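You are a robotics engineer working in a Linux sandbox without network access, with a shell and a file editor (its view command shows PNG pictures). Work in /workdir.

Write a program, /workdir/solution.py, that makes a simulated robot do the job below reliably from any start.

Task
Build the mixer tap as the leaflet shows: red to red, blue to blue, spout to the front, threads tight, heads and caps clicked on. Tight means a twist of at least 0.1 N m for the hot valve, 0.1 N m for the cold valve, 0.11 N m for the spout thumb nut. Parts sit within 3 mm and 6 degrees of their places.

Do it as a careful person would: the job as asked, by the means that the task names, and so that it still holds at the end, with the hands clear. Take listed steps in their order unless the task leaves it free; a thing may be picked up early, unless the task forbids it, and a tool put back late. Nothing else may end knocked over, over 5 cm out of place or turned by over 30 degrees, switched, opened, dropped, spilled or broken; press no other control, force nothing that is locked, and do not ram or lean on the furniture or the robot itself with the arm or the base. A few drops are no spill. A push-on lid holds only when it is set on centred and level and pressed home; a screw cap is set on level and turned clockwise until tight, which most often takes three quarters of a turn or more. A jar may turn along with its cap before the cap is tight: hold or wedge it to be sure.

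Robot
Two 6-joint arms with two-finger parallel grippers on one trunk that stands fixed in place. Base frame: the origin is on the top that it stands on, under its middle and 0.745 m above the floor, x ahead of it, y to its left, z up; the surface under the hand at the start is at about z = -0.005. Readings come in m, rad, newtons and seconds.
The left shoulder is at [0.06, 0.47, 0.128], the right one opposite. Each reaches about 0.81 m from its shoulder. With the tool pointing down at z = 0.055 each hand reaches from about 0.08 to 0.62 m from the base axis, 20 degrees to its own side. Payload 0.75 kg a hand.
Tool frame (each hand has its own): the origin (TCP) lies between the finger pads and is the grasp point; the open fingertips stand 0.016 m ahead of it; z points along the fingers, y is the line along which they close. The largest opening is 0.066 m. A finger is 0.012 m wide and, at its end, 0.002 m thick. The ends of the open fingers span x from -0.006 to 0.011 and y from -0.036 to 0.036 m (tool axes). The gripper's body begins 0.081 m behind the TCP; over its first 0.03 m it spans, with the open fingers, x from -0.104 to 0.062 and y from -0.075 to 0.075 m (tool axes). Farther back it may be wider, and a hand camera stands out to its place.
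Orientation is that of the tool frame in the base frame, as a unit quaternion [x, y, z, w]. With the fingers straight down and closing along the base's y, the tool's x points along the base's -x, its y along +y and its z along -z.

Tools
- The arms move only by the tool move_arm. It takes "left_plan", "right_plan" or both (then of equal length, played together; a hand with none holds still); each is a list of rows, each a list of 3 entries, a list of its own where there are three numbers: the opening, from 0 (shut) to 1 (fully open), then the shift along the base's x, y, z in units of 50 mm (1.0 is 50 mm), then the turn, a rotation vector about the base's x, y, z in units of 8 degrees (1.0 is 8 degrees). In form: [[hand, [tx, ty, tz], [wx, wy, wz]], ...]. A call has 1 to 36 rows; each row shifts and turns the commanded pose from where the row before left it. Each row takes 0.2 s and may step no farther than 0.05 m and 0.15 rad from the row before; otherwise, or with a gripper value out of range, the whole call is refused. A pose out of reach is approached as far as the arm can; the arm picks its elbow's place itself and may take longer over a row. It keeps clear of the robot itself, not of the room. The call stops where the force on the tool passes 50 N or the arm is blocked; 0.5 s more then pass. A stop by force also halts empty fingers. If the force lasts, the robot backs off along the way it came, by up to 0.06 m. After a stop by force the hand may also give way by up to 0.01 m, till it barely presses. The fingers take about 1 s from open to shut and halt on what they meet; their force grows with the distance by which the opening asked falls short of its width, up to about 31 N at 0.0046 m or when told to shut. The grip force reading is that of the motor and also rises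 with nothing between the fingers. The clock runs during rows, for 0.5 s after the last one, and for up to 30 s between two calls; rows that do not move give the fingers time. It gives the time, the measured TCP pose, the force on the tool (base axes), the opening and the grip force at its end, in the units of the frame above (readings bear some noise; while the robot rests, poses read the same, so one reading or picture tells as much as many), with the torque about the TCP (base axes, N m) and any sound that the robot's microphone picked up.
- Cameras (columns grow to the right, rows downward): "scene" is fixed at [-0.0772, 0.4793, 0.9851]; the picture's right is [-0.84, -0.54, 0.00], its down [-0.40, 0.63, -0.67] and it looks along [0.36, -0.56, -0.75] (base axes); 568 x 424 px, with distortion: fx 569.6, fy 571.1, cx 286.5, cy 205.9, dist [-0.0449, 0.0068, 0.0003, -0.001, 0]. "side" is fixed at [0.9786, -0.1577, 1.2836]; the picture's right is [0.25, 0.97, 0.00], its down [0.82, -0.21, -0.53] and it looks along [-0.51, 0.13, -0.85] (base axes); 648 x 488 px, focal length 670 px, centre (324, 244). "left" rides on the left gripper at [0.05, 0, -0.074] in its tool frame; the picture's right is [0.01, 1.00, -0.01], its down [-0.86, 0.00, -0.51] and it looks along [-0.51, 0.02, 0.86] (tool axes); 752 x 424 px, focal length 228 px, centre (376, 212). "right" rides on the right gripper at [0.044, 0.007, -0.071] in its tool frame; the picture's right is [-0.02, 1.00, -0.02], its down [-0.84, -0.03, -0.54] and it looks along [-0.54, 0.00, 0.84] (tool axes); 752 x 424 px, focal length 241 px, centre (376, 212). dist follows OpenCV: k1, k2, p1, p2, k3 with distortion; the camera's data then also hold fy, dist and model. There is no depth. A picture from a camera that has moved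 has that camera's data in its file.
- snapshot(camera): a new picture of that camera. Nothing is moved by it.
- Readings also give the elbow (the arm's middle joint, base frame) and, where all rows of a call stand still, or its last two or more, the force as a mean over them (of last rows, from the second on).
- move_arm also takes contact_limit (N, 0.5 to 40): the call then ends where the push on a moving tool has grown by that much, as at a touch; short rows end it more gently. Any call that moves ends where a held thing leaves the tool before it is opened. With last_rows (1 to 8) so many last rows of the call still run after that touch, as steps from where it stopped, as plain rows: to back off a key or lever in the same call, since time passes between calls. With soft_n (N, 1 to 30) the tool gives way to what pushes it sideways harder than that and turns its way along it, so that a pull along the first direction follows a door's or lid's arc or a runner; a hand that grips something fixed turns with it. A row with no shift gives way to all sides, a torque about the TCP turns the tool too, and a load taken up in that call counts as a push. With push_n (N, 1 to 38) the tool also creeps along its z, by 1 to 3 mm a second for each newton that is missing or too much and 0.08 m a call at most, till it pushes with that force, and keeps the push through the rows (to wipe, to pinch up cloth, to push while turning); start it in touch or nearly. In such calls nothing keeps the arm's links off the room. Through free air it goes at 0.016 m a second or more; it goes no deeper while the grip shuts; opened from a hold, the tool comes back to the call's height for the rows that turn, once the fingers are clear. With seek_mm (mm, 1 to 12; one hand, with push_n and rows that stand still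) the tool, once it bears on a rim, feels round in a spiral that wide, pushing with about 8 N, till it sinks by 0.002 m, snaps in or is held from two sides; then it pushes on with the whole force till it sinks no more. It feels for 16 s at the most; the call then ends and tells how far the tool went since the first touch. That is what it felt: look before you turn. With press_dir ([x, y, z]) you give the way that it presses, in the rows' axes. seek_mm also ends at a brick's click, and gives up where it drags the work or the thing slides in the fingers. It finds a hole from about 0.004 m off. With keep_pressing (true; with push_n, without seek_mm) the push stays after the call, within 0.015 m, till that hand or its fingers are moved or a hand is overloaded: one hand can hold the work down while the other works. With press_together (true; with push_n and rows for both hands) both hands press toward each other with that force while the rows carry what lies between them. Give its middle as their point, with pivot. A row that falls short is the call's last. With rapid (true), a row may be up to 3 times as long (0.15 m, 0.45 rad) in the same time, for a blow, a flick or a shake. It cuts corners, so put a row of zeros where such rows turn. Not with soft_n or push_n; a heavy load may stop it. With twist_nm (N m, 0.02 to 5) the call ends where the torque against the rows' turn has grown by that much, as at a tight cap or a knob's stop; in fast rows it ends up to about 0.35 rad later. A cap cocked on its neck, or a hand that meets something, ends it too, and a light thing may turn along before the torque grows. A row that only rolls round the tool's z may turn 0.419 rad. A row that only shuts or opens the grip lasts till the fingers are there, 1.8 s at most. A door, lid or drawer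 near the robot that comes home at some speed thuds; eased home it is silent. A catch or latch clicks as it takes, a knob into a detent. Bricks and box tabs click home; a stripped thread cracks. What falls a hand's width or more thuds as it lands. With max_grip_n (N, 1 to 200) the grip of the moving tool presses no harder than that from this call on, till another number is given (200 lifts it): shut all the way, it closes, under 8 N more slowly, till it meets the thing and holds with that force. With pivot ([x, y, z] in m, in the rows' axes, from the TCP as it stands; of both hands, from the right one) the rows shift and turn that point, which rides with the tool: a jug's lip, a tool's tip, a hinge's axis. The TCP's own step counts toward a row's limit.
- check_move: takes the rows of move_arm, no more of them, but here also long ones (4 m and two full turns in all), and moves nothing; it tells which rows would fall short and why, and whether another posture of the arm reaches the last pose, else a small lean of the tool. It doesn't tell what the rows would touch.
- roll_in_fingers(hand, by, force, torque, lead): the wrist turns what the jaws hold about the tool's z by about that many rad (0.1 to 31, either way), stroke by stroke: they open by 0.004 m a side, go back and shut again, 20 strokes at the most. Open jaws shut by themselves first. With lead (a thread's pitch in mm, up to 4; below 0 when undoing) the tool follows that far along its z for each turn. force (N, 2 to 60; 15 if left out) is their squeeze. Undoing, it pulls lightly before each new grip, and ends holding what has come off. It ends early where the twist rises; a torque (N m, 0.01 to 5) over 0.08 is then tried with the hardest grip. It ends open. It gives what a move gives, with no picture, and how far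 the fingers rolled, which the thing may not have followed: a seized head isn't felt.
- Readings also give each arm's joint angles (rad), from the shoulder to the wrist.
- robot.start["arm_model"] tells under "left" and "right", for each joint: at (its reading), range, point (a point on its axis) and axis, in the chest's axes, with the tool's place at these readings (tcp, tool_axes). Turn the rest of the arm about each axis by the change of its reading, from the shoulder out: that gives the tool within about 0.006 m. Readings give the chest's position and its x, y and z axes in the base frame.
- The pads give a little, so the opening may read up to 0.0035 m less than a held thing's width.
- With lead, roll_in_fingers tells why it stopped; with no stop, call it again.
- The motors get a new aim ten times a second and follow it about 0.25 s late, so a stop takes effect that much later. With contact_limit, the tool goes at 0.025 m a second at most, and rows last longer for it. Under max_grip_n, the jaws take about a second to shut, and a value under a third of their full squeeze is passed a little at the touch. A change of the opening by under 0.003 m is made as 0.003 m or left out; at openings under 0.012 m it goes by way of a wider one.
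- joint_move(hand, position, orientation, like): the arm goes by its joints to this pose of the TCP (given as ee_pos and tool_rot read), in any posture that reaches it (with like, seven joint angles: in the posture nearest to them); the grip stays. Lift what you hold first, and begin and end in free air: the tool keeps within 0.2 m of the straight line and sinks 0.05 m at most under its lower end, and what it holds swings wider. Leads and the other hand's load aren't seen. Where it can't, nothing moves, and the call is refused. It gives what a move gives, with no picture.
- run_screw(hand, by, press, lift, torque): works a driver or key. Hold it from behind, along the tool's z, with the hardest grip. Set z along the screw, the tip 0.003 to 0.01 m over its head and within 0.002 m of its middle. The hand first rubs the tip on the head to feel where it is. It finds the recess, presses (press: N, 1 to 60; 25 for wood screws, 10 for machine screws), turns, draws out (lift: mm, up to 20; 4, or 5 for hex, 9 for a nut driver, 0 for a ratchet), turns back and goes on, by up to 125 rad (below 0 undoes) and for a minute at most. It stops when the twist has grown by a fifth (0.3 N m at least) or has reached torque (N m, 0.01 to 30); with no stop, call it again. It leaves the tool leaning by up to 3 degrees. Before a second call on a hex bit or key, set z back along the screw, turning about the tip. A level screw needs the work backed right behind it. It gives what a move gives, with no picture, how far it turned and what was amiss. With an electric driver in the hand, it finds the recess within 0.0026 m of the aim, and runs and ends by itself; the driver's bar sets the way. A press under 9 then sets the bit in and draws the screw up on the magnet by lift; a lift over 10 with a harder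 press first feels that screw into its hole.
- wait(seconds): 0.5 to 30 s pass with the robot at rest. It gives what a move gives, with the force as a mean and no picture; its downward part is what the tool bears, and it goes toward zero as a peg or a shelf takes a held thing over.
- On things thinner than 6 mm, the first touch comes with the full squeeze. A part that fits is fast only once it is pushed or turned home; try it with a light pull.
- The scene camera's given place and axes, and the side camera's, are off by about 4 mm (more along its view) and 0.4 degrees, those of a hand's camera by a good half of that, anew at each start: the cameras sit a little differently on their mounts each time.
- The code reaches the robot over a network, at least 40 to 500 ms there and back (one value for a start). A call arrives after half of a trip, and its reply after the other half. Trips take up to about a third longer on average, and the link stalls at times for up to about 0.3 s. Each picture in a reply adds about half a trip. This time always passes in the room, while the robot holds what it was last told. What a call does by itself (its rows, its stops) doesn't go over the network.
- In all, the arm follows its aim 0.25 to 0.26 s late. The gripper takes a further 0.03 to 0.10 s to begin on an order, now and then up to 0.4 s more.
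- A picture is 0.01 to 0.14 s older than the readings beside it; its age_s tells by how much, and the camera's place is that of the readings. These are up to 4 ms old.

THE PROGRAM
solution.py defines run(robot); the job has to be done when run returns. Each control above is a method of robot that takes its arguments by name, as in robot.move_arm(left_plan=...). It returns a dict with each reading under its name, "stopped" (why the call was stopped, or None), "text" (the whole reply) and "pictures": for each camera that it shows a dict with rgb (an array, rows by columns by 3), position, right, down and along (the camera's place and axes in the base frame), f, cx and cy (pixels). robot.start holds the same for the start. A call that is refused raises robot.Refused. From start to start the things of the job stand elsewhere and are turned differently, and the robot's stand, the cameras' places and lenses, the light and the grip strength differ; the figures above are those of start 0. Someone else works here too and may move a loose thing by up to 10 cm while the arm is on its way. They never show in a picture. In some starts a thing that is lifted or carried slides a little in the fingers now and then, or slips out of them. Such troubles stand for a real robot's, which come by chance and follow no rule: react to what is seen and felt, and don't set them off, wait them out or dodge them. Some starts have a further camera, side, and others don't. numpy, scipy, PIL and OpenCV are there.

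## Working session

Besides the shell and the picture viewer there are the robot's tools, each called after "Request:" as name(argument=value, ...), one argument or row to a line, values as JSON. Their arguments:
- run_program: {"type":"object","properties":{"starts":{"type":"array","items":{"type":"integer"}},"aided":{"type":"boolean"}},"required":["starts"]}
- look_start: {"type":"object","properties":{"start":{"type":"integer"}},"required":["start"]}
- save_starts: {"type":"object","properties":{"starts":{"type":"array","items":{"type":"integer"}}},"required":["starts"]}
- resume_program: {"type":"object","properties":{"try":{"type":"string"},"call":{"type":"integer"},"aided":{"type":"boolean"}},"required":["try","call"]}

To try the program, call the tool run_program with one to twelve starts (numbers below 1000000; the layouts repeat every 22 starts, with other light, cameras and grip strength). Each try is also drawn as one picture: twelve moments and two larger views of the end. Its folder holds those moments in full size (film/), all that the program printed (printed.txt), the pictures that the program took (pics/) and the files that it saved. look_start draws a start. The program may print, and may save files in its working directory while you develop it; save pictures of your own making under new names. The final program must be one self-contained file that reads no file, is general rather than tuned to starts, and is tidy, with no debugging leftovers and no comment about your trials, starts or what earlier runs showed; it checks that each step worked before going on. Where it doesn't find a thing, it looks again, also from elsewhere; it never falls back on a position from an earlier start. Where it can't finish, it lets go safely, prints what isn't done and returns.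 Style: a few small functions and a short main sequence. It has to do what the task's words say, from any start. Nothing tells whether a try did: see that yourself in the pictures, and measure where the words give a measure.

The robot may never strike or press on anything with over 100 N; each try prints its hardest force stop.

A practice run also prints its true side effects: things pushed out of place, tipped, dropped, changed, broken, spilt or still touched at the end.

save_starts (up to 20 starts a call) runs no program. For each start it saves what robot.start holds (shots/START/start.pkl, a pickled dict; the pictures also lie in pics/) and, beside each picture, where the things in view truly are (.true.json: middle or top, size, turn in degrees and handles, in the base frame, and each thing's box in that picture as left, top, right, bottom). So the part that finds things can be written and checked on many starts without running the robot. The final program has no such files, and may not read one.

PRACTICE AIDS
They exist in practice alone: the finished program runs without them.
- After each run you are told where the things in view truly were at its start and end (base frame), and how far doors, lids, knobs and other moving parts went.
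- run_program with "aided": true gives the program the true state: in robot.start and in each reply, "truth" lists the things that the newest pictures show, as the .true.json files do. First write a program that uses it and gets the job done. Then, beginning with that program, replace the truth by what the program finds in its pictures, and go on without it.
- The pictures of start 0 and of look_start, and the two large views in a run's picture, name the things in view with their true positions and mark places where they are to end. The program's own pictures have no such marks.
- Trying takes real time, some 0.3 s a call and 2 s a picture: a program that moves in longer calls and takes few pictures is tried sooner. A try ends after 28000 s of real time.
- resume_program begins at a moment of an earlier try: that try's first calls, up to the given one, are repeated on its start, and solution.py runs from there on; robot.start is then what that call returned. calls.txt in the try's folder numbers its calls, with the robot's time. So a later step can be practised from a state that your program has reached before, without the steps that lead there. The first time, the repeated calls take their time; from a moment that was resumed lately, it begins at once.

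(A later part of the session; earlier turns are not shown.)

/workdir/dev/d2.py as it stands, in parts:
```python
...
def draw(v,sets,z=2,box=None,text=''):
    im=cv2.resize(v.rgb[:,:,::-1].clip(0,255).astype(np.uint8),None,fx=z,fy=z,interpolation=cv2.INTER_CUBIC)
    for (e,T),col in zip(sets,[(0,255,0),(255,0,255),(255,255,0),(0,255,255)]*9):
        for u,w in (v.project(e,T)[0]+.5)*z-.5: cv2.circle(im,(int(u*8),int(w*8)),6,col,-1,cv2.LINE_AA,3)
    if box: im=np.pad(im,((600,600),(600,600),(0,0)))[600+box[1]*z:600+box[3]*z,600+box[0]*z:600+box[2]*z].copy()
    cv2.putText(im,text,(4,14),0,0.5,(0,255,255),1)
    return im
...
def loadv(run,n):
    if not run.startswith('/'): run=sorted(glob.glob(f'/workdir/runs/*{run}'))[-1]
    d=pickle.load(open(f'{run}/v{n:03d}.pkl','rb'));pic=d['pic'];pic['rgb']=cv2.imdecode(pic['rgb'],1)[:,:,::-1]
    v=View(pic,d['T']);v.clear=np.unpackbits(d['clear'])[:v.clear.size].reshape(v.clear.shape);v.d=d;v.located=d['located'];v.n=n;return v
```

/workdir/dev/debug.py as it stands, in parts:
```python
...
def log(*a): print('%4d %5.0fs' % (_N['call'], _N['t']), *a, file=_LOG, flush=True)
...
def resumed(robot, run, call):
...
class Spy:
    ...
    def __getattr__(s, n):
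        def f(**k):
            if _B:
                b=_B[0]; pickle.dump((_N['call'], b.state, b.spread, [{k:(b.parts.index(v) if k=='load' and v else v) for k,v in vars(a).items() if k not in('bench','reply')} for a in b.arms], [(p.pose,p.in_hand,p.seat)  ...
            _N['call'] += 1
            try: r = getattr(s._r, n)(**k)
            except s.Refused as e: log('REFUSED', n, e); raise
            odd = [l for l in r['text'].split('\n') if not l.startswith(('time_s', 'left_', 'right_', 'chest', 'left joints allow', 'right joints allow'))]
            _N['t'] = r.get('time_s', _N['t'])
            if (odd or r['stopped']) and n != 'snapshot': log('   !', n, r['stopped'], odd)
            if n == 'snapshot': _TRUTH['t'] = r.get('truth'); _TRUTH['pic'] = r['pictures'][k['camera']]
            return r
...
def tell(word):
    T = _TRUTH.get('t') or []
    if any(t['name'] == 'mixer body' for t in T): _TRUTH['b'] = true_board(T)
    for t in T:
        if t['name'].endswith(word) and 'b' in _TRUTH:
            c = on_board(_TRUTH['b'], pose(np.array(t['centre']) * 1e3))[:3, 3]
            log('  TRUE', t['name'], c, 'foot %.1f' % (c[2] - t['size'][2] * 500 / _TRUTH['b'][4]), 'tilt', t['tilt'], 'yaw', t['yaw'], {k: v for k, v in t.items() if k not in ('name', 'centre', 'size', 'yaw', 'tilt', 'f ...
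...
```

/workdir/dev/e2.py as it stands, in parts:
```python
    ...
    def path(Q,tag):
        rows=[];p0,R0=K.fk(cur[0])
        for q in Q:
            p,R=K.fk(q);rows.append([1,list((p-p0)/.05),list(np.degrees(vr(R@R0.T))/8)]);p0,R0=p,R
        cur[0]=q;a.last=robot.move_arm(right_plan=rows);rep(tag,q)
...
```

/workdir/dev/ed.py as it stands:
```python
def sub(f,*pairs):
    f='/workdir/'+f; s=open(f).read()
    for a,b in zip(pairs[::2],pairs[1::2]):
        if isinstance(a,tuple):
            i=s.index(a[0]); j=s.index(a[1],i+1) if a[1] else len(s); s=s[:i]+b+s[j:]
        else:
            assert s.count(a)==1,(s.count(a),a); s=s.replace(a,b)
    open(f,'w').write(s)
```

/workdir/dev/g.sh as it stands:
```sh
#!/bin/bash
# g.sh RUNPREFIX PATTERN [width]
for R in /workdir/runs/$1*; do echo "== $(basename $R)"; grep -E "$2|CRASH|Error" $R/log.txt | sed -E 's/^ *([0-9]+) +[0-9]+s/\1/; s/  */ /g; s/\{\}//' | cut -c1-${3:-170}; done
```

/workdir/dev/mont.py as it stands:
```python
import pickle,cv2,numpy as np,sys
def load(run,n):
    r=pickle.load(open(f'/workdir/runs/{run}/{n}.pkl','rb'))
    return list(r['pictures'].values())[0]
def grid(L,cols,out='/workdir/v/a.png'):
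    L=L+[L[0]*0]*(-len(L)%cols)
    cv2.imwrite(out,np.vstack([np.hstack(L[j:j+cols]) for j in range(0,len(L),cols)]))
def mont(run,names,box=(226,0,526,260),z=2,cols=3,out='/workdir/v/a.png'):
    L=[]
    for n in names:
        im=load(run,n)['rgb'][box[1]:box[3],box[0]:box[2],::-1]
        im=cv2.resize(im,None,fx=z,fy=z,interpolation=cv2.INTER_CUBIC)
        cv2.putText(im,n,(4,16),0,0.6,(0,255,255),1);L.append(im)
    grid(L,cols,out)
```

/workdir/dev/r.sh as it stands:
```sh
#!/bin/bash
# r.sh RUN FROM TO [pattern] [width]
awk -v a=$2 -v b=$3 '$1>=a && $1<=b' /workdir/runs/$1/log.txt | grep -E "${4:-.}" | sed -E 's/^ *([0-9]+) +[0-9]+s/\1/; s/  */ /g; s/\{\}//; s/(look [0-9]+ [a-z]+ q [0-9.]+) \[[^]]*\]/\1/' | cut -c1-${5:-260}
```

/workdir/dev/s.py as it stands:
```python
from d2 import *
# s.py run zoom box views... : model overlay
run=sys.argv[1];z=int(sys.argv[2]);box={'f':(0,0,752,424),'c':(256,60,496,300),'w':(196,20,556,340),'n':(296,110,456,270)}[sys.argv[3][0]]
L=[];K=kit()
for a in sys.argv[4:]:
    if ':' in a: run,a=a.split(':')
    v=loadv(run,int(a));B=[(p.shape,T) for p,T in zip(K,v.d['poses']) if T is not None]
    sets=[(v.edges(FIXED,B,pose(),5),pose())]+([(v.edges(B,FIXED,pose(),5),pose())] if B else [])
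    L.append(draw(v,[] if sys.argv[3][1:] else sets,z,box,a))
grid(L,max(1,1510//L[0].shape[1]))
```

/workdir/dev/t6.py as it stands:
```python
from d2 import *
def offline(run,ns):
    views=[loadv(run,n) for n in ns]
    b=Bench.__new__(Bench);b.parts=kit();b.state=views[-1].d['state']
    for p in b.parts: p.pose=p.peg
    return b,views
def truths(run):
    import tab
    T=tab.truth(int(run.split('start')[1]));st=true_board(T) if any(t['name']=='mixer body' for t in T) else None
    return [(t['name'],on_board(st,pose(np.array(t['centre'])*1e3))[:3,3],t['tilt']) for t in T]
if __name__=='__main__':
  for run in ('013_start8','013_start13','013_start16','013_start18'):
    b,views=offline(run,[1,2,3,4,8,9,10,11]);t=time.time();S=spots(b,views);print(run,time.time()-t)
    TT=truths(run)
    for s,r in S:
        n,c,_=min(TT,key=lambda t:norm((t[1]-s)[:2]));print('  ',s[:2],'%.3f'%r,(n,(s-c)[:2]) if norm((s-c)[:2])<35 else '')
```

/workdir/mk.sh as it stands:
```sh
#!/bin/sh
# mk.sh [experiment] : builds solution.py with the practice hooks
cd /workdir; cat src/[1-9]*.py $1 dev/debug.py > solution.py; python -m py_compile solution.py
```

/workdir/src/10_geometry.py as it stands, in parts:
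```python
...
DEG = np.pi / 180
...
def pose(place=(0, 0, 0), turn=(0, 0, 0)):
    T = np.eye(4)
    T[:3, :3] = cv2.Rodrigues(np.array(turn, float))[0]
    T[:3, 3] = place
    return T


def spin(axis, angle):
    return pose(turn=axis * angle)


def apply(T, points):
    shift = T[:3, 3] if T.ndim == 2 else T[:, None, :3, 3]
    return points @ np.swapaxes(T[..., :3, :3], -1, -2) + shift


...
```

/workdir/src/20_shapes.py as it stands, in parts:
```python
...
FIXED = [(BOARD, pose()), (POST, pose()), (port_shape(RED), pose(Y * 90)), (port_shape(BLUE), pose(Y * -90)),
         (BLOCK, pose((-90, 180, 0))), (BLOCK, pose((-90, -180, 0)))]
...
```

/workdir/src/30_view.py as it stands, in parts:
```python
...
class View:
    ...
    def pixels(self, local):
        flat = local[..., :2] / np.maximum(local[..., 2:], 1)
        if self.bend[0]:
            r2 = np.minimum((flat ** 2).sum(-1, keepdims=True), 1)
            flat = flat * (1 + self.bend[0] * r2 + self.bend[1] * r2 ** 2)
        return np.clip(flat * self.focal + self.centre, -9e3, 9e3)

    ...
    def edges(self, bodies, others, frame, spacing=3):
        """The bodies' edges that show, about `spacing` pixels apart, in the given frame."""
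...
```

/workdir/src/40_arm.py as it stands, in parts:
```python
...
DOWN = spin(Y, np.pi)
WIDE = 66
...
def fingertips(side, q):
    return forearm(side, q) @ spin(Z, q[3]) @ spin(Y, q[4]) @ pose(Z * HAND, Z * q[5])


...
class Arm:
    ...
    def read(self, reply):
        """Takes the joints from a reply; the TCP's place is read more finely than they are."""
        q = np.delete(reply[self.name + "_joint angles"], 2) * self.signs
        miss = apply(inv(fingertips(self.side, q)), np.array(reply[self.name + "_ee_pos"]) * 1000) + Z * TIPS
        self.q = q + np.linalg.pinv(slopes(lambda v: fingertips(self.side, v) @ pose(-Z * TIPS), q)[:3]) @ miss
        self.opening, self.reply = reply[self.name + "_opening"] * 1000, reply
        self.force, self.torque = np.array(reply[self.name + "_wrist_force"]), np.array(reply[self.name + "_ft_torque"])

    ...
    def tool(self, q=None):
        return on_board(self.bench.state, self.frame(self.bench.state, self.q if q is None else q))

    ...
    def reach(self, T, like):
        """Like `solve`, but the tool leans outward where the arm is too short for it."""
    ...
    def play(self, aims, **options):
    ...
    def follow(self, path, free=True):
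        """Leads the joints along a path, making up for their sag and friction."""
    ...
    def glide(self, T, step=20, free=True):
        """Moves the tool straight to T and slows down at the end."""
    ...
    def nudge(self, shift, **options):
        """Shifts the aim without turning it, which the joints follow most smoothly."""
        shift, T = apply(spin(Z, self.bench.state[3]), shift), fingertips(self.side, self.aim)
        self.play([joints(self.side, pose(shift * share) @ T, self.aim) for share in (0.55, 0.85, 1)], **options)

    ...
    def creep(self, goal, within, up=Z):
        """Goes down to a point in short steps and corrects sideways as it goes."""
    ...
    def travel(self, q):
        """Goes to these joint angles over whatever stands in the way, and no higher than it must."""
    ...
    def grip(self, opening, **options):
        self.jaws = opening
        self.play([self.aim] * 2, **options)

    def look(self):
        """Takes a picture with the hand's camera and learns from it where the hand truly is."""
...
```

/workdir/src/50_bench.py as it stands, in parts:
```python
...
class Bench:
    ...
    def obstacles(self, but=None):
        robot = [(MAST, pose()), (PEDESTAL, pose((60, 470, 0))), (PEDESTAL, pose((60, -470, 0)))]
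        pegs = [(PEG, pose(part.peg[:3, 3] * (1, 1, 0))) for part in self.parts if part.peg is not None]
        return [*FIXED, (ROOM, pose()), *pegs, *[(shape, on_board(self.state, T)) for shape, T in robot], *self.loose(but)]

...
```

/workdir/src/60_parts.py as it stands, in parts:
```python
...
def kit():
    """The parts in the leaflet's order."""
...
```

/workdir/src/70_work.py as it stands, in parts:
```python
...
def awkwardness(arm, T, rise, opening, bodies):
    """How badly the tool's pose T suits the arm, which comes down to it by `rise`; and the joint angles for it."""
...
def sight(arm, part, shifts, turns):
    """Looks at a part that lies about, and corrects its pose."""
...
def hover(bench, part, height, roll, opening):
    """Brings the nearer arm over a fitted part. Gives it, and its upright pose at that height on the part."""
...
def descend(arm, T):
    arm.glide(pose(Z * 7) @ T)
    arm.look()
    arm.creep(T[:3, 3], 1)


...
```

View /workdir/v/a.png

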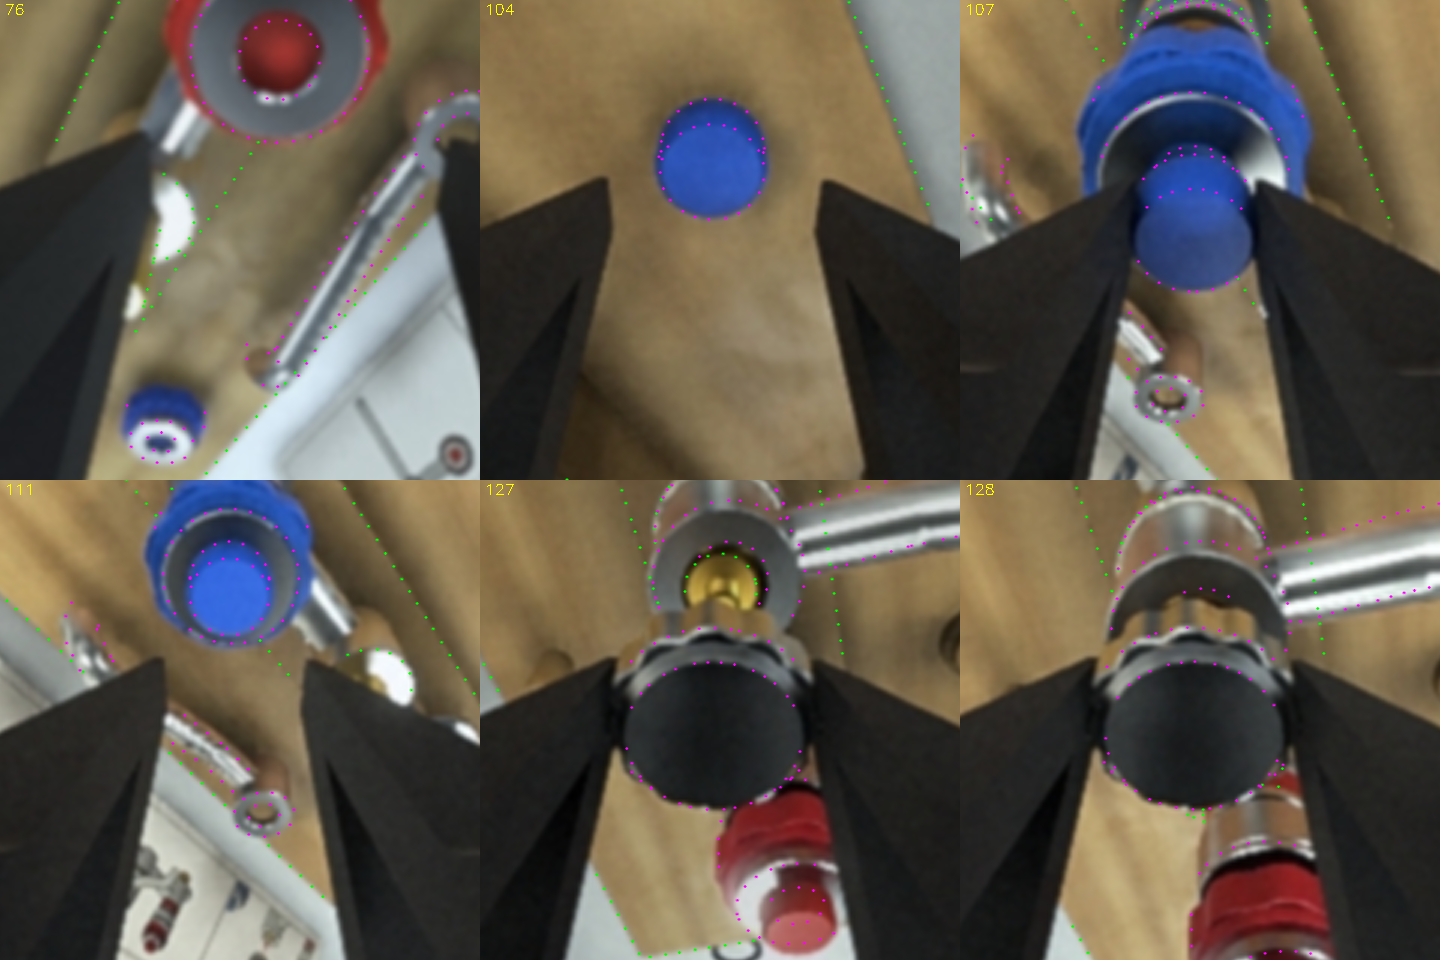

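```bash
cd /workdir && python - <<'EOF'
import sys; sys.path.insert(0,'/workdir/dev')
from ed import sub
sub('dev/debug.py',"if (odd or r['stopped']) and n != 'snapshot': log('   !', n, r['stopped'], odd)",
"if (odd or r['stopped']) and n != 'snapshot' or 'heard' in r['text']: log('   !', n, odd)")
EOF
cat > dev/x5.py <<'EOF'
def side(arm):
    here=arm.tool()
    T=pose((0,-135,140))@spin(Z,np.pi/2)@spin(Y,-80*DEG)@DOWN
    q=min((awkwardness(arm,pose((0,-90,150))@spin(Z,a*DEG)@spin(Y,55*DEG)@DOWN@pose(-Z*30),10,66,arm.bench.obstacles()) for a in range(0,360,15)),key=lambda c:c[0])[1]
    arm.jaws=WIDE; arm.travel(q); arm.look(); tell('cold index cap')
def run(robot):
    b=resumed(robot,'034_start5',890); arm=b.arms[1]
    T=arm.tool()
    for _ in range(25):
        arm.nudge(-Z*3); log('P',arm.tool()[:3,3],arm.force)
        if arm.force[2]>43: break
    arm.glide(pose(Z*20)@T,free=False); arm.look(); tell('cold index cap')
    side(arm)
    arm,T=hover(b,b.parts[9],7,0,36); descend(arm,T); arm.grip(0,max_grip_n=200)
    for _ in range(8):
        arm.nudge(Z*3); log('U',arm.tool()[:3,3],arm.force)
    arm.look(); tell('cold index cap')
EOF
./mk.sh dev/x5.py
```

```text
(no output)
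```

Request:
resume_program(
  try="034_start5",
  call=890,
  aided=true,
)

```text
start 5: the program ran to its end; ended at 1154 s after 42 calls; force stops 0; side effects: mixer cold dot is still touched; picture: runs/036_start5/film.png
truly, at the start (base frame, m): valve seal middle [0.244, 0.048, 0.021], turned -101.0 degrees; valve shroud middle [0.365, 0.117, 0.022], turned -178.0 degrees; valve seal middle [0.248, -0.145, 0.021], turned -97.0 degrees; valve shroud middle [0.303, -0.197, 0.022], turned -98.0 degrees; spout bearing middle [0.299, -0.303, 0.021], turned -107.0 degrees; swivel spout middle [0.439, -0.05, 0.041], turned 1.0 degrees; hot valve middle [0.292, 0.113, 0.023], turned 12.0 degrees; hot tap head middle [0.418, 0.15, 0.027], turned 61.0 degrees; hot index cap middle [0.266, -0.013, 0.018], turned -164.0 degrees; cold valve middle [0.464, -0.392, 0.012], turned -127.0 degrees; cold tap head middle [0.425, -0.206, 0.027], turned -119.0 degrees; cold index cap middle [0.246, -0.08, 0.018], turned -11.0 degrees; spout thumb nut middle [0.377, -0.291, 0.02], turned 49.0 degrees; mixer body middle [0.342, -0.047, 0.084], turned -89.0 degrees
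truly, at the end (base frame, m): valve seal middle [0.398, 0.27, 0.001], turned -165.0 degrees; valve shroud middle [0.337, 0.045, 0.118], turned 153.0 degrees; valve seal middle [0.341, -0.128, 0.104], turned -47.0 degrees; valve shroud middle [0.348, -0.231, 0.022], turned -98.0 degrees; spout bearing middle [0.297, -0.297, 0.021], turned -107.0 degrees; swivel spout middle [0.437, -0.044, 0.041], turned 1.0 degrees; hot valve middle [0.338, 0.046, 0.121], turned 140.0 degrees; hot tap head middle [0.338, 0.046, 0.144], turned 50.0 degrees; hot index cap middle [0.338, 0.045, 0.163], turned -164.0 degrees; cold valve middle [0.341, -0.129, 0.121], turned 23.0 degrees; cold tap head middle [0.341, -0.129, 0.164], turned -118.0 degrees; cold index cap middle [0.34, -0.129, 0.182], turned -11.0 degrees; spout thumb nut middle [0.375, -0.285, 0.02], turned 49.0 degrees; mixer body middle [0.339, -0.042, 0.084], turned -89.0 degrees; mixer tap board middle [0.34, -0.041, 0.022], turned -89.0 degrees; mixer tap leaflet middle [0.599, -0.007, 0.132], turned -89.0 degrees
```

```bash
cd /workdir/dev && ./g.sh 036 " P | U |TRUE|grip|!"; python s.py 036_start5 4 n 2 
```

```text
== 036_start5
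891 P [ -0.1 -90.5 167.7] [8.3 7.2 2.3]
892 P [ 0. -90.3 165.6] [8.7 8.6 5. ]
893 P [ 0.2 -90.1 165.6] [7.6 7.5 6.4]
894 P [ 0.3 -90.1 165.6] [6.2 6.3 8. ]
895 P [ 0.3 -90.2 165.6] [5.8 6.7 9.8]
896 P [ 0.3 -90.2 165.6] [ 4.6 6. 11.4]
897 P [ 0.4 -90.2 165.5] [ 4.4 4.8 13.4]
898 P [ 0.2 -90.1 165.3] [ 4.2 4.2 16. ]
899 P [ 0.2 -90. 165.2] [ 3. 3.1 18.1]
900 P [ 0.2 -90. 165. ] [ 2.6 1.2 20.9]
901 P [ 0.3 -89.9 164.7] [ 2.8 1. 24.2]
902 P [ 0.4 -89.8 164.8] [ 2. 0.8 26. ]
903 ! move_arm ['heard: snap']
903 P [ 0.5 -90.2 164.3] [ 1.8 0.4 29.2]
904 P [ 0.6 -90.1 164.4] [-0.6 -1.4 32.4]
905 P [ 0.6 -90.1 164.3] [ 0.6 0.2 36.9]
906 P [ 0.8 -90. 164.4] [ 0. -1.1 40.2]
907 P [ 0.9 -89.8 164.4] [-0.4 -2.5 43.3]
909 TRUE cold index cap [ 0.5 -89.6 155.5] foot 147.8 tilt 0 yaw -10.0 
913 TRUE cold index cap [ 0.5 -89.6 155.5] foot 147.8 tilt 0 yaw -10.0 
923 grip 0.0 {'max_grip_n': 200} -> 19.8 33.1 tool [ -0.1 -89.7 156.2] scale 0.967
924 U [ -0.2 -89.7 156.2] [ 0.1 0.8 -1.1]
925 U [ -1. -90.2 156.7] [-4.7 -4.4 -7.4]
926 U [ -0.7 -90.6 160.2] [-4. -5. -7.2]
927 U [ -0.7 -90.9 163.2] [-3.6 -2.5 -6.4]
928 U [ -0.9 -90.9 165.9] [-3.1 -3.1 -5.2]
929 ! move_arm ['heard: pop']
929 U [ -1.3 -91.1 169.9] [-3.7 -4. -5.1]
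930 U [ -1.2 -91. 173.3] [-5.2 -4.6 -6.5]
931 U [ -1.5 -91.4 176.3] [-4.4 -5.3 -4.4]
932 TRUE cold index cap [ -0.5 -89.6 176.1] foot 168.4 tilt 1 yaw -11.0 
```

View /workdir/v/a.png

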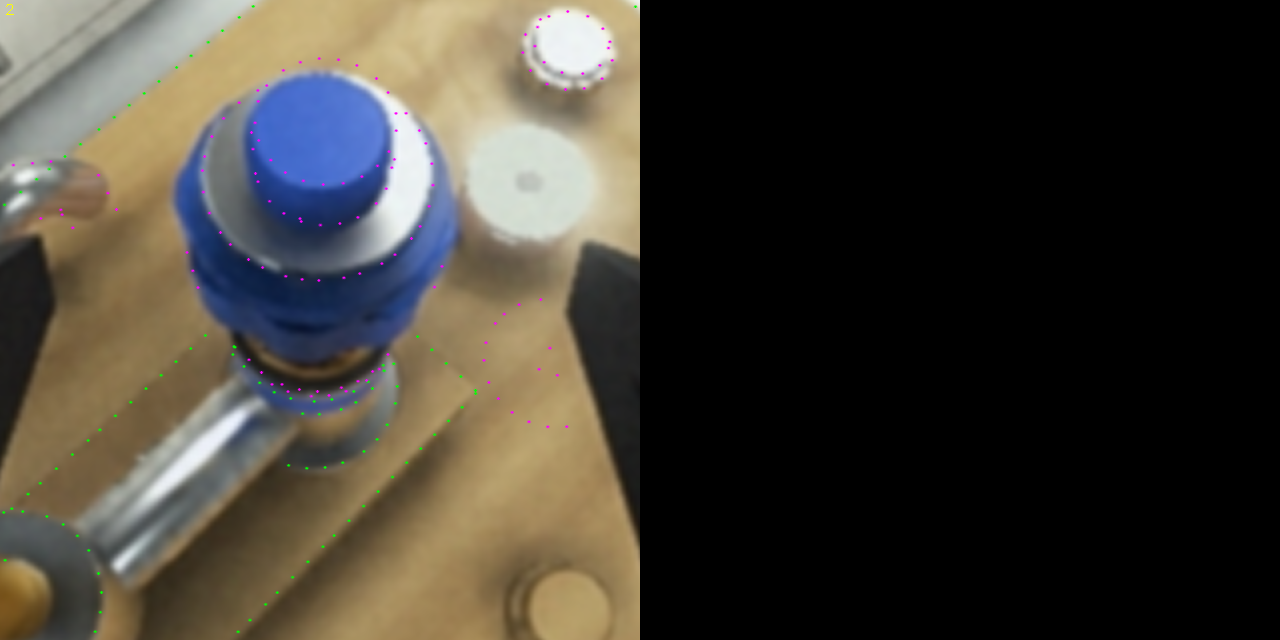

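```bash
cd /workdir && cat > dev/x5.py <<'EOF'
def run(robot):
    bench=resumed(robot,'034_start4',911); part=bench.parts[12]
    for a in bench.arms: a.load=None
    part.proud=8.5; part.pose=pose(Z*142.5)
    arm, T = hover(bench, part, 4, -2.2, part.width + 18)
    roll = np.eye(6)[5]
    for stroke in range(14):
        arm.glide(pose(Z*(part.pose[2,3]-134+9))@T)
        sight(arm,part,(.5,.5,2),(1,1,1)); tell('nut'); tell('spout')
        arm.creep(T[:3,3]+Z*(part.pose[2,3]-134),1)
        start = arm.q
        arm.grip(0, max_grip_n=15)
        for _ in range(14):
            arm.play([arm.aim + roll * angle for angle in (0.1, 0.2, 0.3)])
            if arm.torque[2] > 0.36: break
        done=arm.torque[2] > 0.36
        arm.grip(part.width + 18)
        arm.follow(np.linspace(arm.q, arm.reach(pose(Z * 9) @ arm.tool(start), start), 17)[1:])
        if done: break
    sight(arm,part,(.5,.5,2),(1,1,1)); tell('nut'); tell('spout')
EOF
./mk.sh dev/x5.py; tail -3 runs/034_start4/calls.txt; tail -4 runs/034_start4/log.txt
```

```text
909 1266.7 s move_arm
910 1267.8 s move_arm
911 1269.4 s move_arm
 910  1267s   TRUE spout thumb nut [  2.   -1.2 167.5] foot 158.3 tilt 0 yaw -104.0 {}
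 911  1268s   grip 66.0 {} -> 66.0 0.0 tool [ 31.  548.2 313.3] scale 0.974
 912  1269s   grip 66.0 {} -> 65.6 0.1 tool [  0.4   1.9 161.7] scale 0.974
 912  1269s END real 1698 s, cpu 57 s
```

Request:
resume_program(
  try="034_start4",
  call=912,
  aided=true,
)

```text
refused: call: 1 to 911 in that try
```

```bash
cd /workdir/dev && ./g.sh 037 "ROLL|TRUE|grip 0|!|sight" 130
```

```text
== 037*grep: /workdir/runs/037*/log.txt: No such file or directory
```

```bash
cd /workdir && python - <<'EOF'
import sys; sys.path.insert(0,'/workdir/dev')
from ed import sub
sub('dev/debug.py',"except s.Refused as e: log('REFUSED', n, e); raise","except s.Refused as e: _N['call'] -= 1; log('REFUSED', n, e); raise")
sub('dev/x5.py',"a.load=None","a.load=None; a.jaws=WIDE")
EOF
./mk.sh dev/x5.py
```

```text
(no output)
```

Request:
resume_program(
  try="034_start4",
  call=911,
  aided=true,
)

```text
start 4: the program ran to its end; ended at 1279 s after 7 calls; force stops 0; side effects: none; picture: runs/037_start4/film.png
truly, at the start (base frame, m): valve seal middle [0.216, 0.036, 0.013], turned -85.0 degrees; valve shroud middle [0.289, 0.111, 0.014], turned 132.0 degrees; valve seal middle [0.229, -0.158, 0.013], turned 80.0 degrees; valve shroud middle [0.316, -0.254, 0.014], turned 98.0 degrees; spout bearing middle [0.289, -0.312, 0.013], turned 84.0 degrees; swivel spout middle [0.417, -0.053, 0.033], turned 4.0 degrees; hot valve middle [0.18, 0.172, 0.015], turned 146.0 degrees; hot tap head middle [0.375, 0.126, 0.019], turned -84.0 degrees; hot index cap middle [0.222, -0.081, 0.011], turned 12.0 degrees; cold valve middle [0.403, -0.375, 0.004], turned -77.0 degrees; cold tap head middle [0.419, -0.202, 0.019], turned 12.0 degrees; cold index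 cap middle [0.214, -0.029, 0.011], turned -88.0 degrees; spout thumb nut middle [0.291, -0.388, 0.0], turned -151.0 degrees; mixer body middle [0.32, -0.055, 0.076], turned -86.0 degrees
truly, at the end (base frame, m): valve seal middle [0.211, 0.041, 0.015], turned -90.0 degrees; valve shroud middle [0.313, 0.035, 0.11], turned 58.0 degrees; valve seal middle [0.211, -0.178, 0.012], turned 126.0 degrees; valve shroud middle [0.32, -0.139, 0.105], turned 102.0 degrees; spout bearing middle [0.319, -0.052, 0.092], turned 115.0 degrees; swivel spout middle [0.196, -0.12, 0.012], turned 174.0 degrees; hot tap head middle [0.312, 0.035, 0.142], turned -102.0 degrees; hot index cap middle [0.312, 0.036, 0.162], turned 37.0 degrees; cold valve middle [0.318, -0.378, 0.004], turned 85.0 degrees; cold tap head middle [0.322, -0.142, 0.132], turned 15.0 degrees; cold index cap middle [0.32, -0.141, 0.151], turned -147.0 degrees; spout thumb nut middle [0.259, -0.413, 0.0], turned -147.0 degrees; mixer body middle [0.319, -0.052, 0.076], turned -86.0 degrees; mixer tap board middle [0.319, -0.053, 0.014], turned -86.0 degrees; mixer tap leaflet middle [0.588, 0.012, 0.124], turned -87.0 degrees
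```

```bash
cd /workdir/dev && ./g.sh 037 "ROLL|TRUE|grip 0|!|sight" 130
```

```text
== 037_start4
918 sight [0.0 0.0 142.5 lean 0.0 to 0] -> [0.0 0.0 142.5 lean 0.0 to 0] q 0.15
918 CRASH Traceback (most recent call last):
 sight(arm,part,(.5,.5,2),(1,1,1)); tell('nut'); tell('spout')
 File "solution.py", line 856, in sight
```

```bash
cd /workdir && python - <<'EOF'
import numpy as np
exec(open('src/10_geometry.py').read()+open('src/20_shapes.py').read()+open('src/30_view.py').read()+open('src/40_arm.py').read())
np.set_printoptions(precision=1,suppress=True,linewidth=200)
for r in ('034_start4','034_start5'):
    K=np.loadtxt('runs/%s/k.txt'%r)
    for i in range(2,len(K)):
        a,b,c=K[i-2],K[i-1],K[i]
        if b[0]==c[0] and (b[7:13]==c[7:13]).all():
            P=[fingertips(v[0],v[1:7])[:3,3] for v in (a,b,c)]
            if norm(P[2]-P[1])>1.5: print(r[-1],i,'prev',P[1]-P[0],'then',P[2]-P[1],'dq',(c-b)[1:7]*1e3,'prev dq',(b-a)[1:7]*1e3,'z %.0f q2 %.1f'%(P[1][2],b[3]))
EOF
```

```text
4 22 prev [-0.8  3.9 -2.3] then [-1.6 -0.9 -0.3] dq [-0.4 -0.3  0.9 -9.1 -7.1  5. ] prev dq [ -44.5  -22.1   98.6  314.2  -93.3 -337. ] z 10 q2 2.0
4 39 prev [-0.  -0.1  0. ] then [ 2.   2.9 -4.2] dq [ 6.3  5.6  7.6 10.1 -6.7 -7. ] prev dq [-0.   0.2 -0.2  0.  -0.1  0. ] z 21 q2 2.1
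4 41 prev [-1.8  5.3 30. ] then [-1.  -1.1  0.6] dq [ -0.5   0.1  -3.6 -11.1   0.   21. ] prev dq [  -0.3  -73.9  -28.4 -167.    95.9  177. ] z 47 q2 2.0
4 78 prev [ 0.  -0.  -0.1] then [-1.7 -1.4 -4.1] dq [  4.9   9.1   6.8 -13.9  -3.8  15. ] prev dq [ 0.4  0.5  0.  -1.3  0.5  4. ] z 20 q2 2.4
4 109 prev [0. 0. 0.] then [ 0.2 -1.2 -1.9] dq [  0.   -0.3   2.3  -2.1 -10.5   0. ] prev dq [0. 0. 0. 0. 0. 0.] z 102 q2 1.3
4 118 prev [-0.2  0.  -1.2] then [ 0.4  0.3 -2.4] dq [ 0.8  0.2  7.6  0.3 -8.5  0. ] prev dq [-0.3  1.   2.4 -0.1 -2.2  0. ] z 111 q2 1.1
4 139 prev [ 0.7  0.5 -1.7] then [-0.3  0.2 -1.8] dq [-0.3 -0.6  7.1 -0.1 -6.6  0. ] prev dq [ 1.5  0.2  5.3  0.6 -5.7  2. ] z 110 q2 1.1
4 154 prev [-0.3  0.5  0.1] then [ 1.3  1.9 -0. ] dq [ 0.3 -0.6  0.6  9.1  3.8  2. ] prev dq [  0.   -0.4   0.4   0.    2.5 296. ] z 107 q2 1.1
4 179 prev [-0.4  1.  -4.7] then [-0.1  0.6 -1.6] dq [ 0.4 -0.3  5.9  0.2 -4.1 -2. ] prev dq [  0.3   0.6  14.7   0.1 -11.7   0. ] z 107 q2 1.2
4 201 prev [ 0.2  0.2 -0.4] then [-0.4  0.6 -1.7] dq [-0.1  2.2  1.9 -0.1  0.8  0. ] prev dq [ 0.5  0.4  0.7  0.2 -0.5  0. ] z 107 q2 1.2
4 216 prev [-0.5  0.8 34.6] then [ 0.1 -0.1  2.2] dq [ 0.  -0.5 -6.5  0.   5.8  0. ] prev dq [   0.2   -5.4 -106.5    0.1  120.7    0. ] z 139 q2 1.1
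4 236 prev [ 0.5 -0.3 -1.9] then [-0.8  0.6 -1.8] dq [ 0.3  0.2  7.3 -3.9 -7.9  7. ] prev dq [ 0.   4.3  0.3  0.  -5.6  2. ] z 10 q2 1.8
4 349 prev [-0.7  0.5  1.9] then [0.2 2.4 1.6] dq [-0.1  0.1 -5.6  7.  14.3  0. ] prev dq [ 0.2 -0.5 -5.4 -1.9  8.9  0. ] z 143 q2 1.0
4 380 prev [-0.8 -0.7 -1.6] then [-0.8 -0.6 -1.1] dq [-0.   0.6  3.4  0.  -0.8  5. ] prev dq [-0.1  0.1  5.9 -0.1 -4.3  0. ] z 7 q2 1.4
4 409 prev [ 0.  -0.6 -2.3] then [-0.3  0.8 -3.8] dq [ -0.1  -2.3  17.1  -0.1 -14.8   2. ] prev dq [ -0.2   0.5   6.8  -0.1 -10.5   0. ] z 11 q2 0.8
4 514 prev [ 0.7  0.2 20.3] then [ 0.7 -1.5 -0.2] dq [ -0.3   9.  -14.3  -0.1   6.7   0. ] prev dq [ -1.6   5.4 -76.9   7.1  69.   -2. ] z 178 q2 1.0
4 523 prev [-0.3 -0.3 -1.5] then [ 0.6 -0.5 -1.9] dq [  0.    0.    6.9  -3.4 -10.1   0. ] prev dq [ 0.4  1.8  2.4  0.1 -2.9  0. ] z 12 q2 1.5
4 535 prev [ 0.  -0.2 -3.5] then [ 0.   0.1 -2.6] dq [  0.1   0.3   8.5   0.1 -10.5   0. ] prev dq [ -0.2  -0.8  13.   -0.1 -14.9   2. ] z 156 q2 1.5
4 605 prev [ 0.1  0.1 -4.3] then [ 1.1  0.2 -1.1] dq [-1.9  2.   1.1  0.  -5.4  0. ] prev dq [  0.3   3.9   9.   -1.9 -13.    1. ] z 113 q2 1.5
5 34 prev [ 0.1  0.1 -0. ] then [ 1.7  1.4 -0.9] dq [ 4.  -0.8  5.   0.7 -3.4  0. ] prev dq [-0.4 -2.8  5.   1.8 -5.1 -4. ] z 32 q2 1.3
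5 42 prev [-1.2 -0.5 -1.9] then [-0.   0.7 -2.1] dq [-1.5 -0.2  7.6  5.2 -5.3 -3. ] prev dq [-2.4 -0.   6.4 -0.1 -5.5 -2. ] z 110 q2 1.0
5 77 prev [ 0.   0.1 -0. ] then [ 0.8  1.7 -1.7] dq [ 4.9  8.3 -4.8  1.  -7.8  4. ] prev dq [ 0.6  0.  -0.3 -1.1 -0.7  0. ] z 35 q2 2.3
5 99 prev [-0. -0.  0.] then [-5.7  5.8  1.3] dq [14.3  0.  -3.2  9.1  0.9  0. ] prev dq [-0.   0.9 -1.4 -0.1  1.9  0. ] z 109 q2 1.5
5 104 prev [-0.3 -0.6 -3.8] then [ 0.1 -0.2 -2. ] dq [-0.4  3.5  1.6 -0.2 -2.   0. ] prev dq [ -0.3   0.4  12.5  -0.1 -13.9   0. ] z 100 q2 1.5
5 127 prev [-0.   0.1  0.1] then [-5.1  1.1 -2.8] dq [-8.  -0.2 10.1  0.2 -0.6  0. ] prev dq [-0.6 -2.7  4.5 -0.  -6.5 -2. ] z 22 q2 1.9
5 167 prev [ 0.2  0.1 -1.1] then [ 0.5  2.  -1.8] dq [ 2.7 -1.   7.7  0.2 -1.9  5. ] prev dq [ 0.4 -0.   3.7  0.2 -4.2  2. ] z 116 q2 1.1
5 204 prev [-0.   0.4 -0.1] then [-0.   2.   0.3] dq [ 0.3 -0.8  0.3  4.1  7.7  5. ] prev dq [  0.4  -0.2   0.7   0.1   0.9 299. ] z 113 q2 1.1
5 247 prev [-0.2  0.5  0. ] then [ 1.4  1.4 -0. ] dq [ 2.9 -0.   0.1  2.3  2.1  5. ] prev dq [  0.2  -0.2   0.3   0.1   2.3 295. ] z 110 q2 1.1
5 253 prev [ 0.  -0.1 -0.8] then [-0.1  1.1 -2.1] dq [-0.6 -0.6  8.1  3.8 -4.7  0. ] prev dq [-0.1  0.3  2.2 -0.  -2.9  0. ] z 111 q2 1.1
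5 267 prev [-0.1 -0.1 -1.2] then [-0.5  0.  -2.2] dq [ 0.   0.9  6.2  0.1 -8.1  0. ] prev dq [-0.2  1.7  1.3 -0.1 -2.6  0. ] z 17 q2 1.4
5 321 prev [ 0.1  0.  -2. ] then [-0.9 -0.1 -2. ] dq [-0.8  0.7  6.   4.6 -4.6 -2. ] prev dq [-0.1 -0.   6.8 -0.  -9.1  0. ] z 116 q2 1.5
5 364 prev [-0.2 -0.6 -3. ] then [ 0.5 -0.4 -1.6] dq [-1.5  0.2  5.2  0.2 -6.9 -2. ] prev dq [ -0.6   0.2   9.9   0.2 -10.1  -2. ] z 113 q2 1.5
5 386 prev [-1.  -0.9 -2.3] then [-0.5  0.3 -1.5] dq [ 1.4 -0.6  5.9 -0.2 -7.5 -2. ] prev dq [ 0.4  0.4  7.4  0.2 -3.4  0. ] z 111 q2 1.5
5 390 prev [-0.4  0.4 -0. ] then [-1.5 -0.5  0.1] dq [-0.2  0.1 -0.1  3.9  6.8 11. ] prev dq [  3.4  -0.1  -0.1  -4.3  -0.  296. ] z 110 q2 1.5
5 448 prev [-0.7  1.   0.6] then [-1.9  1.3  2.3] dq [-0.5 -0.  -7.7 -3.2 17.3  0. ] prev dq [-0.5  0.3 -2.6  0.6  8.2  0. ] z 139 q2 1.0
5 493 prev [-0.1 -0.2  0. ] then [-1.6 -1.6  0.3] dq [ 0.2  0.3  0.   0.1 10.8  0. ] prev dq [-0.1 -0.2  0.5 -0.1  0.5  0. ] z 138 q2 1.2
5 525 prev [-0.3  0.5 -1. ] then [-0.4  1.2 -1.5] dq [-0.2  3.5 -1.1  0.   5.8  0. ] prev dq [-0.2 -0.1  3.7 -0.1 -2.3 -1. ] z 17 q2 1.2
5 757 prev [-0.1  0.  -0.4] then [-1.3 -2.7 -0.3] dq [-0.2  0.6  0.5 -2.1 13.1  0. ] prev dq [ 0.1 -0.1  1.5  0.  -1.4  0. ] z 100 q2 1.0
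```

```bash
cd /workdir && cat dev/d2.py dev/t7.py dev/t8.py dev/t9.py; dev/r.sh 034_start4 280 282;  dev/r.sh 034_start5 150 175 "look|sight|grip"; dev/r.sh 034_start4 517 517; dev/r.sh 034_start4 389 389;  dev/r.sh 034_start4 684 700 look
```

```text
import sys,pickle,glob,json,time
for f in sorted(glob.glob('/workdir/src/[1-9]*.py')): exec(compile(open(f).read(),f,'exec'))
from mont import grid
np.set_printoptions(precision=2,suppress=True,linewidth=200)
def draw(v,sets,z=2,box=None,text=''):
    im=cv2.resize(v.rgb[:,:,::-1].clip(0,255).astype(np.uint8),None,fx=z,fy=z,interpolation=cv2.INTER_CUBIC)
    for (e,T),col in zip(sets,[(0,255,0),(255,0,255),(255,255,0),(0,255,255)]*9):
        for u,w in (v.project(e,T)[0]+.5)*z-.5: cv2.circle(im,(int(u*8),int(w*8)),6,col,-1,cv2.LINE_AA,3)
    if box: im=np.pad(im,((600,600),(600,600),(0,0)))[600+box[1]*z:600+box[3]*z,600+box[0]*z:600+box[2]*z].copy()
    cv2.putText(im,text,(4,14),0,0.5,(0,255,255),1)
    return im
def true_board(truth):
    b=[t for t in truth if t['name']=='mixer body'][0];s=b['size'][0]/.2338
    return np.array([b['centre'][0]*1e3,b['centre'][1]*1e3,b['centre'][2]*1e3-75.2*s,(b['yaw']+90)*DEG,s])
def loadv(run,n):
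    if not run.startswith('/'): run=sorted(glob.glob(f'/workdir/runs/*{run}'))[-1]
    d=pickle.load(open(f'{run}/v{n:03d}.pkl','rb'));pic=d['pic'];pic['rgb']=cv2.imdecode(pic['rgb'],1)[:,:,::-1]
    v=View(pic,d['T']);v.clear=np.unpackbits(d['clear'])[:v.clear.size].reshape(v.clear.shape);v.d=d;v.located=d['located'];v.n=n;return v
from t6 import *
for run in sys.argv[1:]:
    b,views=offline(run,[1,2,3,4,8,9,10,11]);t=time.time();S=spots(b,views);print(run,time.time()-t)
    TT=truths(run)
    for p in sorted(b.parts,key=lambda p:(not p.colour,len(p.rests),-p.width)):
        if p.pose is not None: continue
        t=time.time();F=identify(b,p,S,views,p.rests);p.pose=F[0][1]
        c=apply(p.pose,Z*skin(p.shape)[:,2].max()/2);n,c0,tl=min(TT,key=lambda t:norm((t[1]-c)[:2]))
        print('  %-12s %.1fs'%(p.name,time.time()-t),np.array([f[0] for f in F[:7]]),n,c-c0,'lean %.0f/%d'%(lean(p.pose)/DEG,tl))
    grid([draw(v,[(v.edges([(p.shape,p.pose)],b.obstacles(p),p.pose),p.pose) for p in b.parts],1) for v in views],2)
from t6 import *
RUNS=[('013_start%d'%k,[1,2,3,4,8,9,10,11]) for k in (8,13,16,18)]+[(r,range(1,9)) for r in ('016_start7','018_start5','018_start4')]
if __name__=='__main__':
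  L=[]
  for run,ns in RUNS[int(sys.argv[1]):]:
    b,views=offline(run,ns);S=spots(b,views);TT=truths(run)
    for p in b.parts[2:4]:
        c0,tl=[(c,t) for n,c,t in TT if n==p.name][0]
        s=S[[norm((S-c0)[:,:2],axis=1).argmin()]];t=time.time()
        sc,T=identify(b,p,s,views,p.rests);print(run,p.name,'%.2f'%sc,apply(T,Z*29.7)-c0,PA(T) if 0 else '%.0f/%d'%(lean(T)/DEG,tl),'%.1fs'%(time.time()-t))
        for v in (nearest_views(views,s[0],b.obstacles())*3)[:3]:
            u,w=v.pixels(apply(inv(v.T),c0)).astype(int);L.append(draw(v,[(v.edges([(p.shape,T)],b.obstacles(),T),T)],3,(u-40,w-40,u+40,w+40)))
  grid(L,6)
from t8 import *
def shapes(c):
    def mk(G,G2,H): return Shape([(7.5, 0, 2, None), (9.2, 1.5, 14, G), (9.5, 2.3, 8.2, c), (16.2, 14, 17, G),
                  (15, 17, 30, H), (11.5, 30, 33, c), (3.7, 33, 59, G2)],
                 [(8, 0, G, -1), (9.5, 2.3, c, -1), (9.5, 8.2, c, 1), (16.2, 14, ANY),(11.5, 33, c, 1), (3, 59.5, G2, 1)])
    return [mk(GOLD,GOLD,None),mk(ANY,ANY,None),mk(ANY,ANY,ANY)]
for run,ns in RUNS:
    b,views=offline(run,ns);S=spots(b,views);TT=truths(run)
    for p in b.parts[2:4]:
        c0,tl=[(c,t) for n,c,t in TT if n==p.name][0];o=[]
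        place=S[norm((S-c0)[:,:2],axis=1).argmin()];t=time.time()
        for p.shape in shapes(p.colour):
            R=np.array([(s,norm(apply(T,Z*29.7)-c0)+abs(lean(T)/DEG-tl)/5) for s,T in recognise(p,place,LYING,views,b.obstacles())])
            o.append('%.2f/%.2f'%(R[R[:,1]<5,0].max(initial=0),R[R[:,1]>8,0].max(initial=0)))
        print(run,p.name,*o,'%.1f'%(time.time()-t))
280 ROLL 0.06 0.10 0.11 0.12 0.11 0.10 0.12 0.15 0.07 0.21 0.36 0.47
280 grip 42.6  -> 42.6 0.1 tool [ 2.3 92.4 102.6] scale 0.973
282 look 33 left q 0.73 tool [ 2.6 93.5 138.8]
282 sight [0.0 90.0 83.4 lean 0.0 to 0] -> [0.0 90.0 83.4 lean 0.0 to 0] q 0.36
282 TRUE hot valve [ 0.1 89.4 113.1] foot 83.4 tilt 0 yaw 179.0 
282 TROUBLE it is not where it was
282 TRUE hot valve [ 0.1 89.4 113.1] foot 83.4 tilt 0 yaw 179.0 
151 grip 20.7  -> 20.3 0.1 tool [-13.5 -69.8 100.1] scale 0.967
153 look 25 right q 0.78 tool [-15.7 -73.8 128.7]
153 sight [0.5 -90.2 99.6 lean 2.3 to -119] -> [-1.7 -90.2 97.4 lean 3.5 to -137] q 0.65
156 look 26 right q 0.67 tool [ -1.5 -91.8 120.2]
158 look 27 right q 0.67 tool [ 0.2 -89.9 94.7]
160 grip 0.0 {'max_grip_n': 8} -> 36.5 10.1 tool [ -0.2 -90.6 88.9] scale 0.967
161 grip 52.5  -> 52.5 0.1 tool [ -0.3 -90.8 88.6] scale 0.967
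166 look 28 right q 0.69 tool [ -0.1 -89.9 120.7]
168 look 29 right q 0.69 tool [ 0.4 -88.4 98.2]
172 grip 0.0 {'max_grip_n': 8} -> 36.5 6.8 tool [ -0.6 -90.1 89.5] scale 0.967
173 grip 52.5  -> 52.5 0.0 tool [ -0.8 -90.3 89.4] scale 0.967
175 look 30 right q 0.71 tool [ -2.7 -91.6 125.5]
175 sight [0.0 -90.0 94.3 lean 0.0 to 0] -> [-0.6 -90.2 93.9 lean 0.3 to -154] q 0.93
517 look 65 right q 0.77 tool [ 2. -89. 166.5]
517 sight [0.0 -90.2 121.5 lean 1.2 to -119] -> [0.0 -90.2 121.5 lean 1.2 to -119] q 0.30
517 TRUE cold tap head [ 59.2 -50.4 16.7] foot 0.9 tilt 180 yaw -173.0 
517 TROUBLE it is not where it was
517 TRUE cold tap head [ 59.2 -50.4 16.7] foot 0.9 tilt 180 yaw -173.0 
389 look 48 right q 0.69 tool [ 3.4 -88.4 141.4]
389 sight [0.0 -89.1 98.2 lean 0.3 to -37] -> [0.0 -89.1 98.2 lean 0.3 to -37] q 0.36
389 TROUBLE it is not where it was
687 look 89 right q 0.82 tool [ -49.4 -260.5 65.2]
689 look 90 right q 0.67 tool [ -46.9 -261.4 28.3]
700 look 91 right q 0.79 tool [ -48.9 -261. 51.1]
```

```bash
cd /workdir/dev && cat t6.py | head -12; python - <<'EOF'
from d2 import *
K=kit();L=[]
for run,n,i,c in (('034_start4',33,2,None),('034_start5',25,1,None),('034_start5',30,1,None),('034_start4',65,None,(59,-50,25)),('034_start4',48,5,None),('034_start4',89,None,(-94,-140,21))):
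    v=loadv(run,n);sets=[]
    if i is not None:
        T=v.d['poses'][i];sets=[(v.edges([(K[i].shape,T)],FIXED,pose(),5),pose())];c=apply(T,Z*K[i].hold)
    u,w=v.pixels(apply(inv(v.T),np.array(c))).astype(int)
    L.append(draw(v,sets,3,(u-70,w-65,u+70,w+65),str(n)))
grid(L,3)
EOF
```

```text
from d2 import *
def offline(run,ns):
    views=[loadv(run,n) for n in ns]
    b=Bench.__new__(Bench);b.parts=kit();b.state=views[-1].d['state']
    for p in b.parts: p.pose=p.peg
    return b,views
def truths(run):
    import tab
    T=tab.truth(int(run.split('start')[1]));st=true_board(T) if any(t['name']=='mixer body' for t in T) else None
    return [(t['name'],on_board(st,pose(np.array(t['centre'])*1e3))[:3,3],t['tilt']) for t in T]
if __name__=='__main__':
  for run in ('013_start8','013_start13','013_start16','013_start18'):
```

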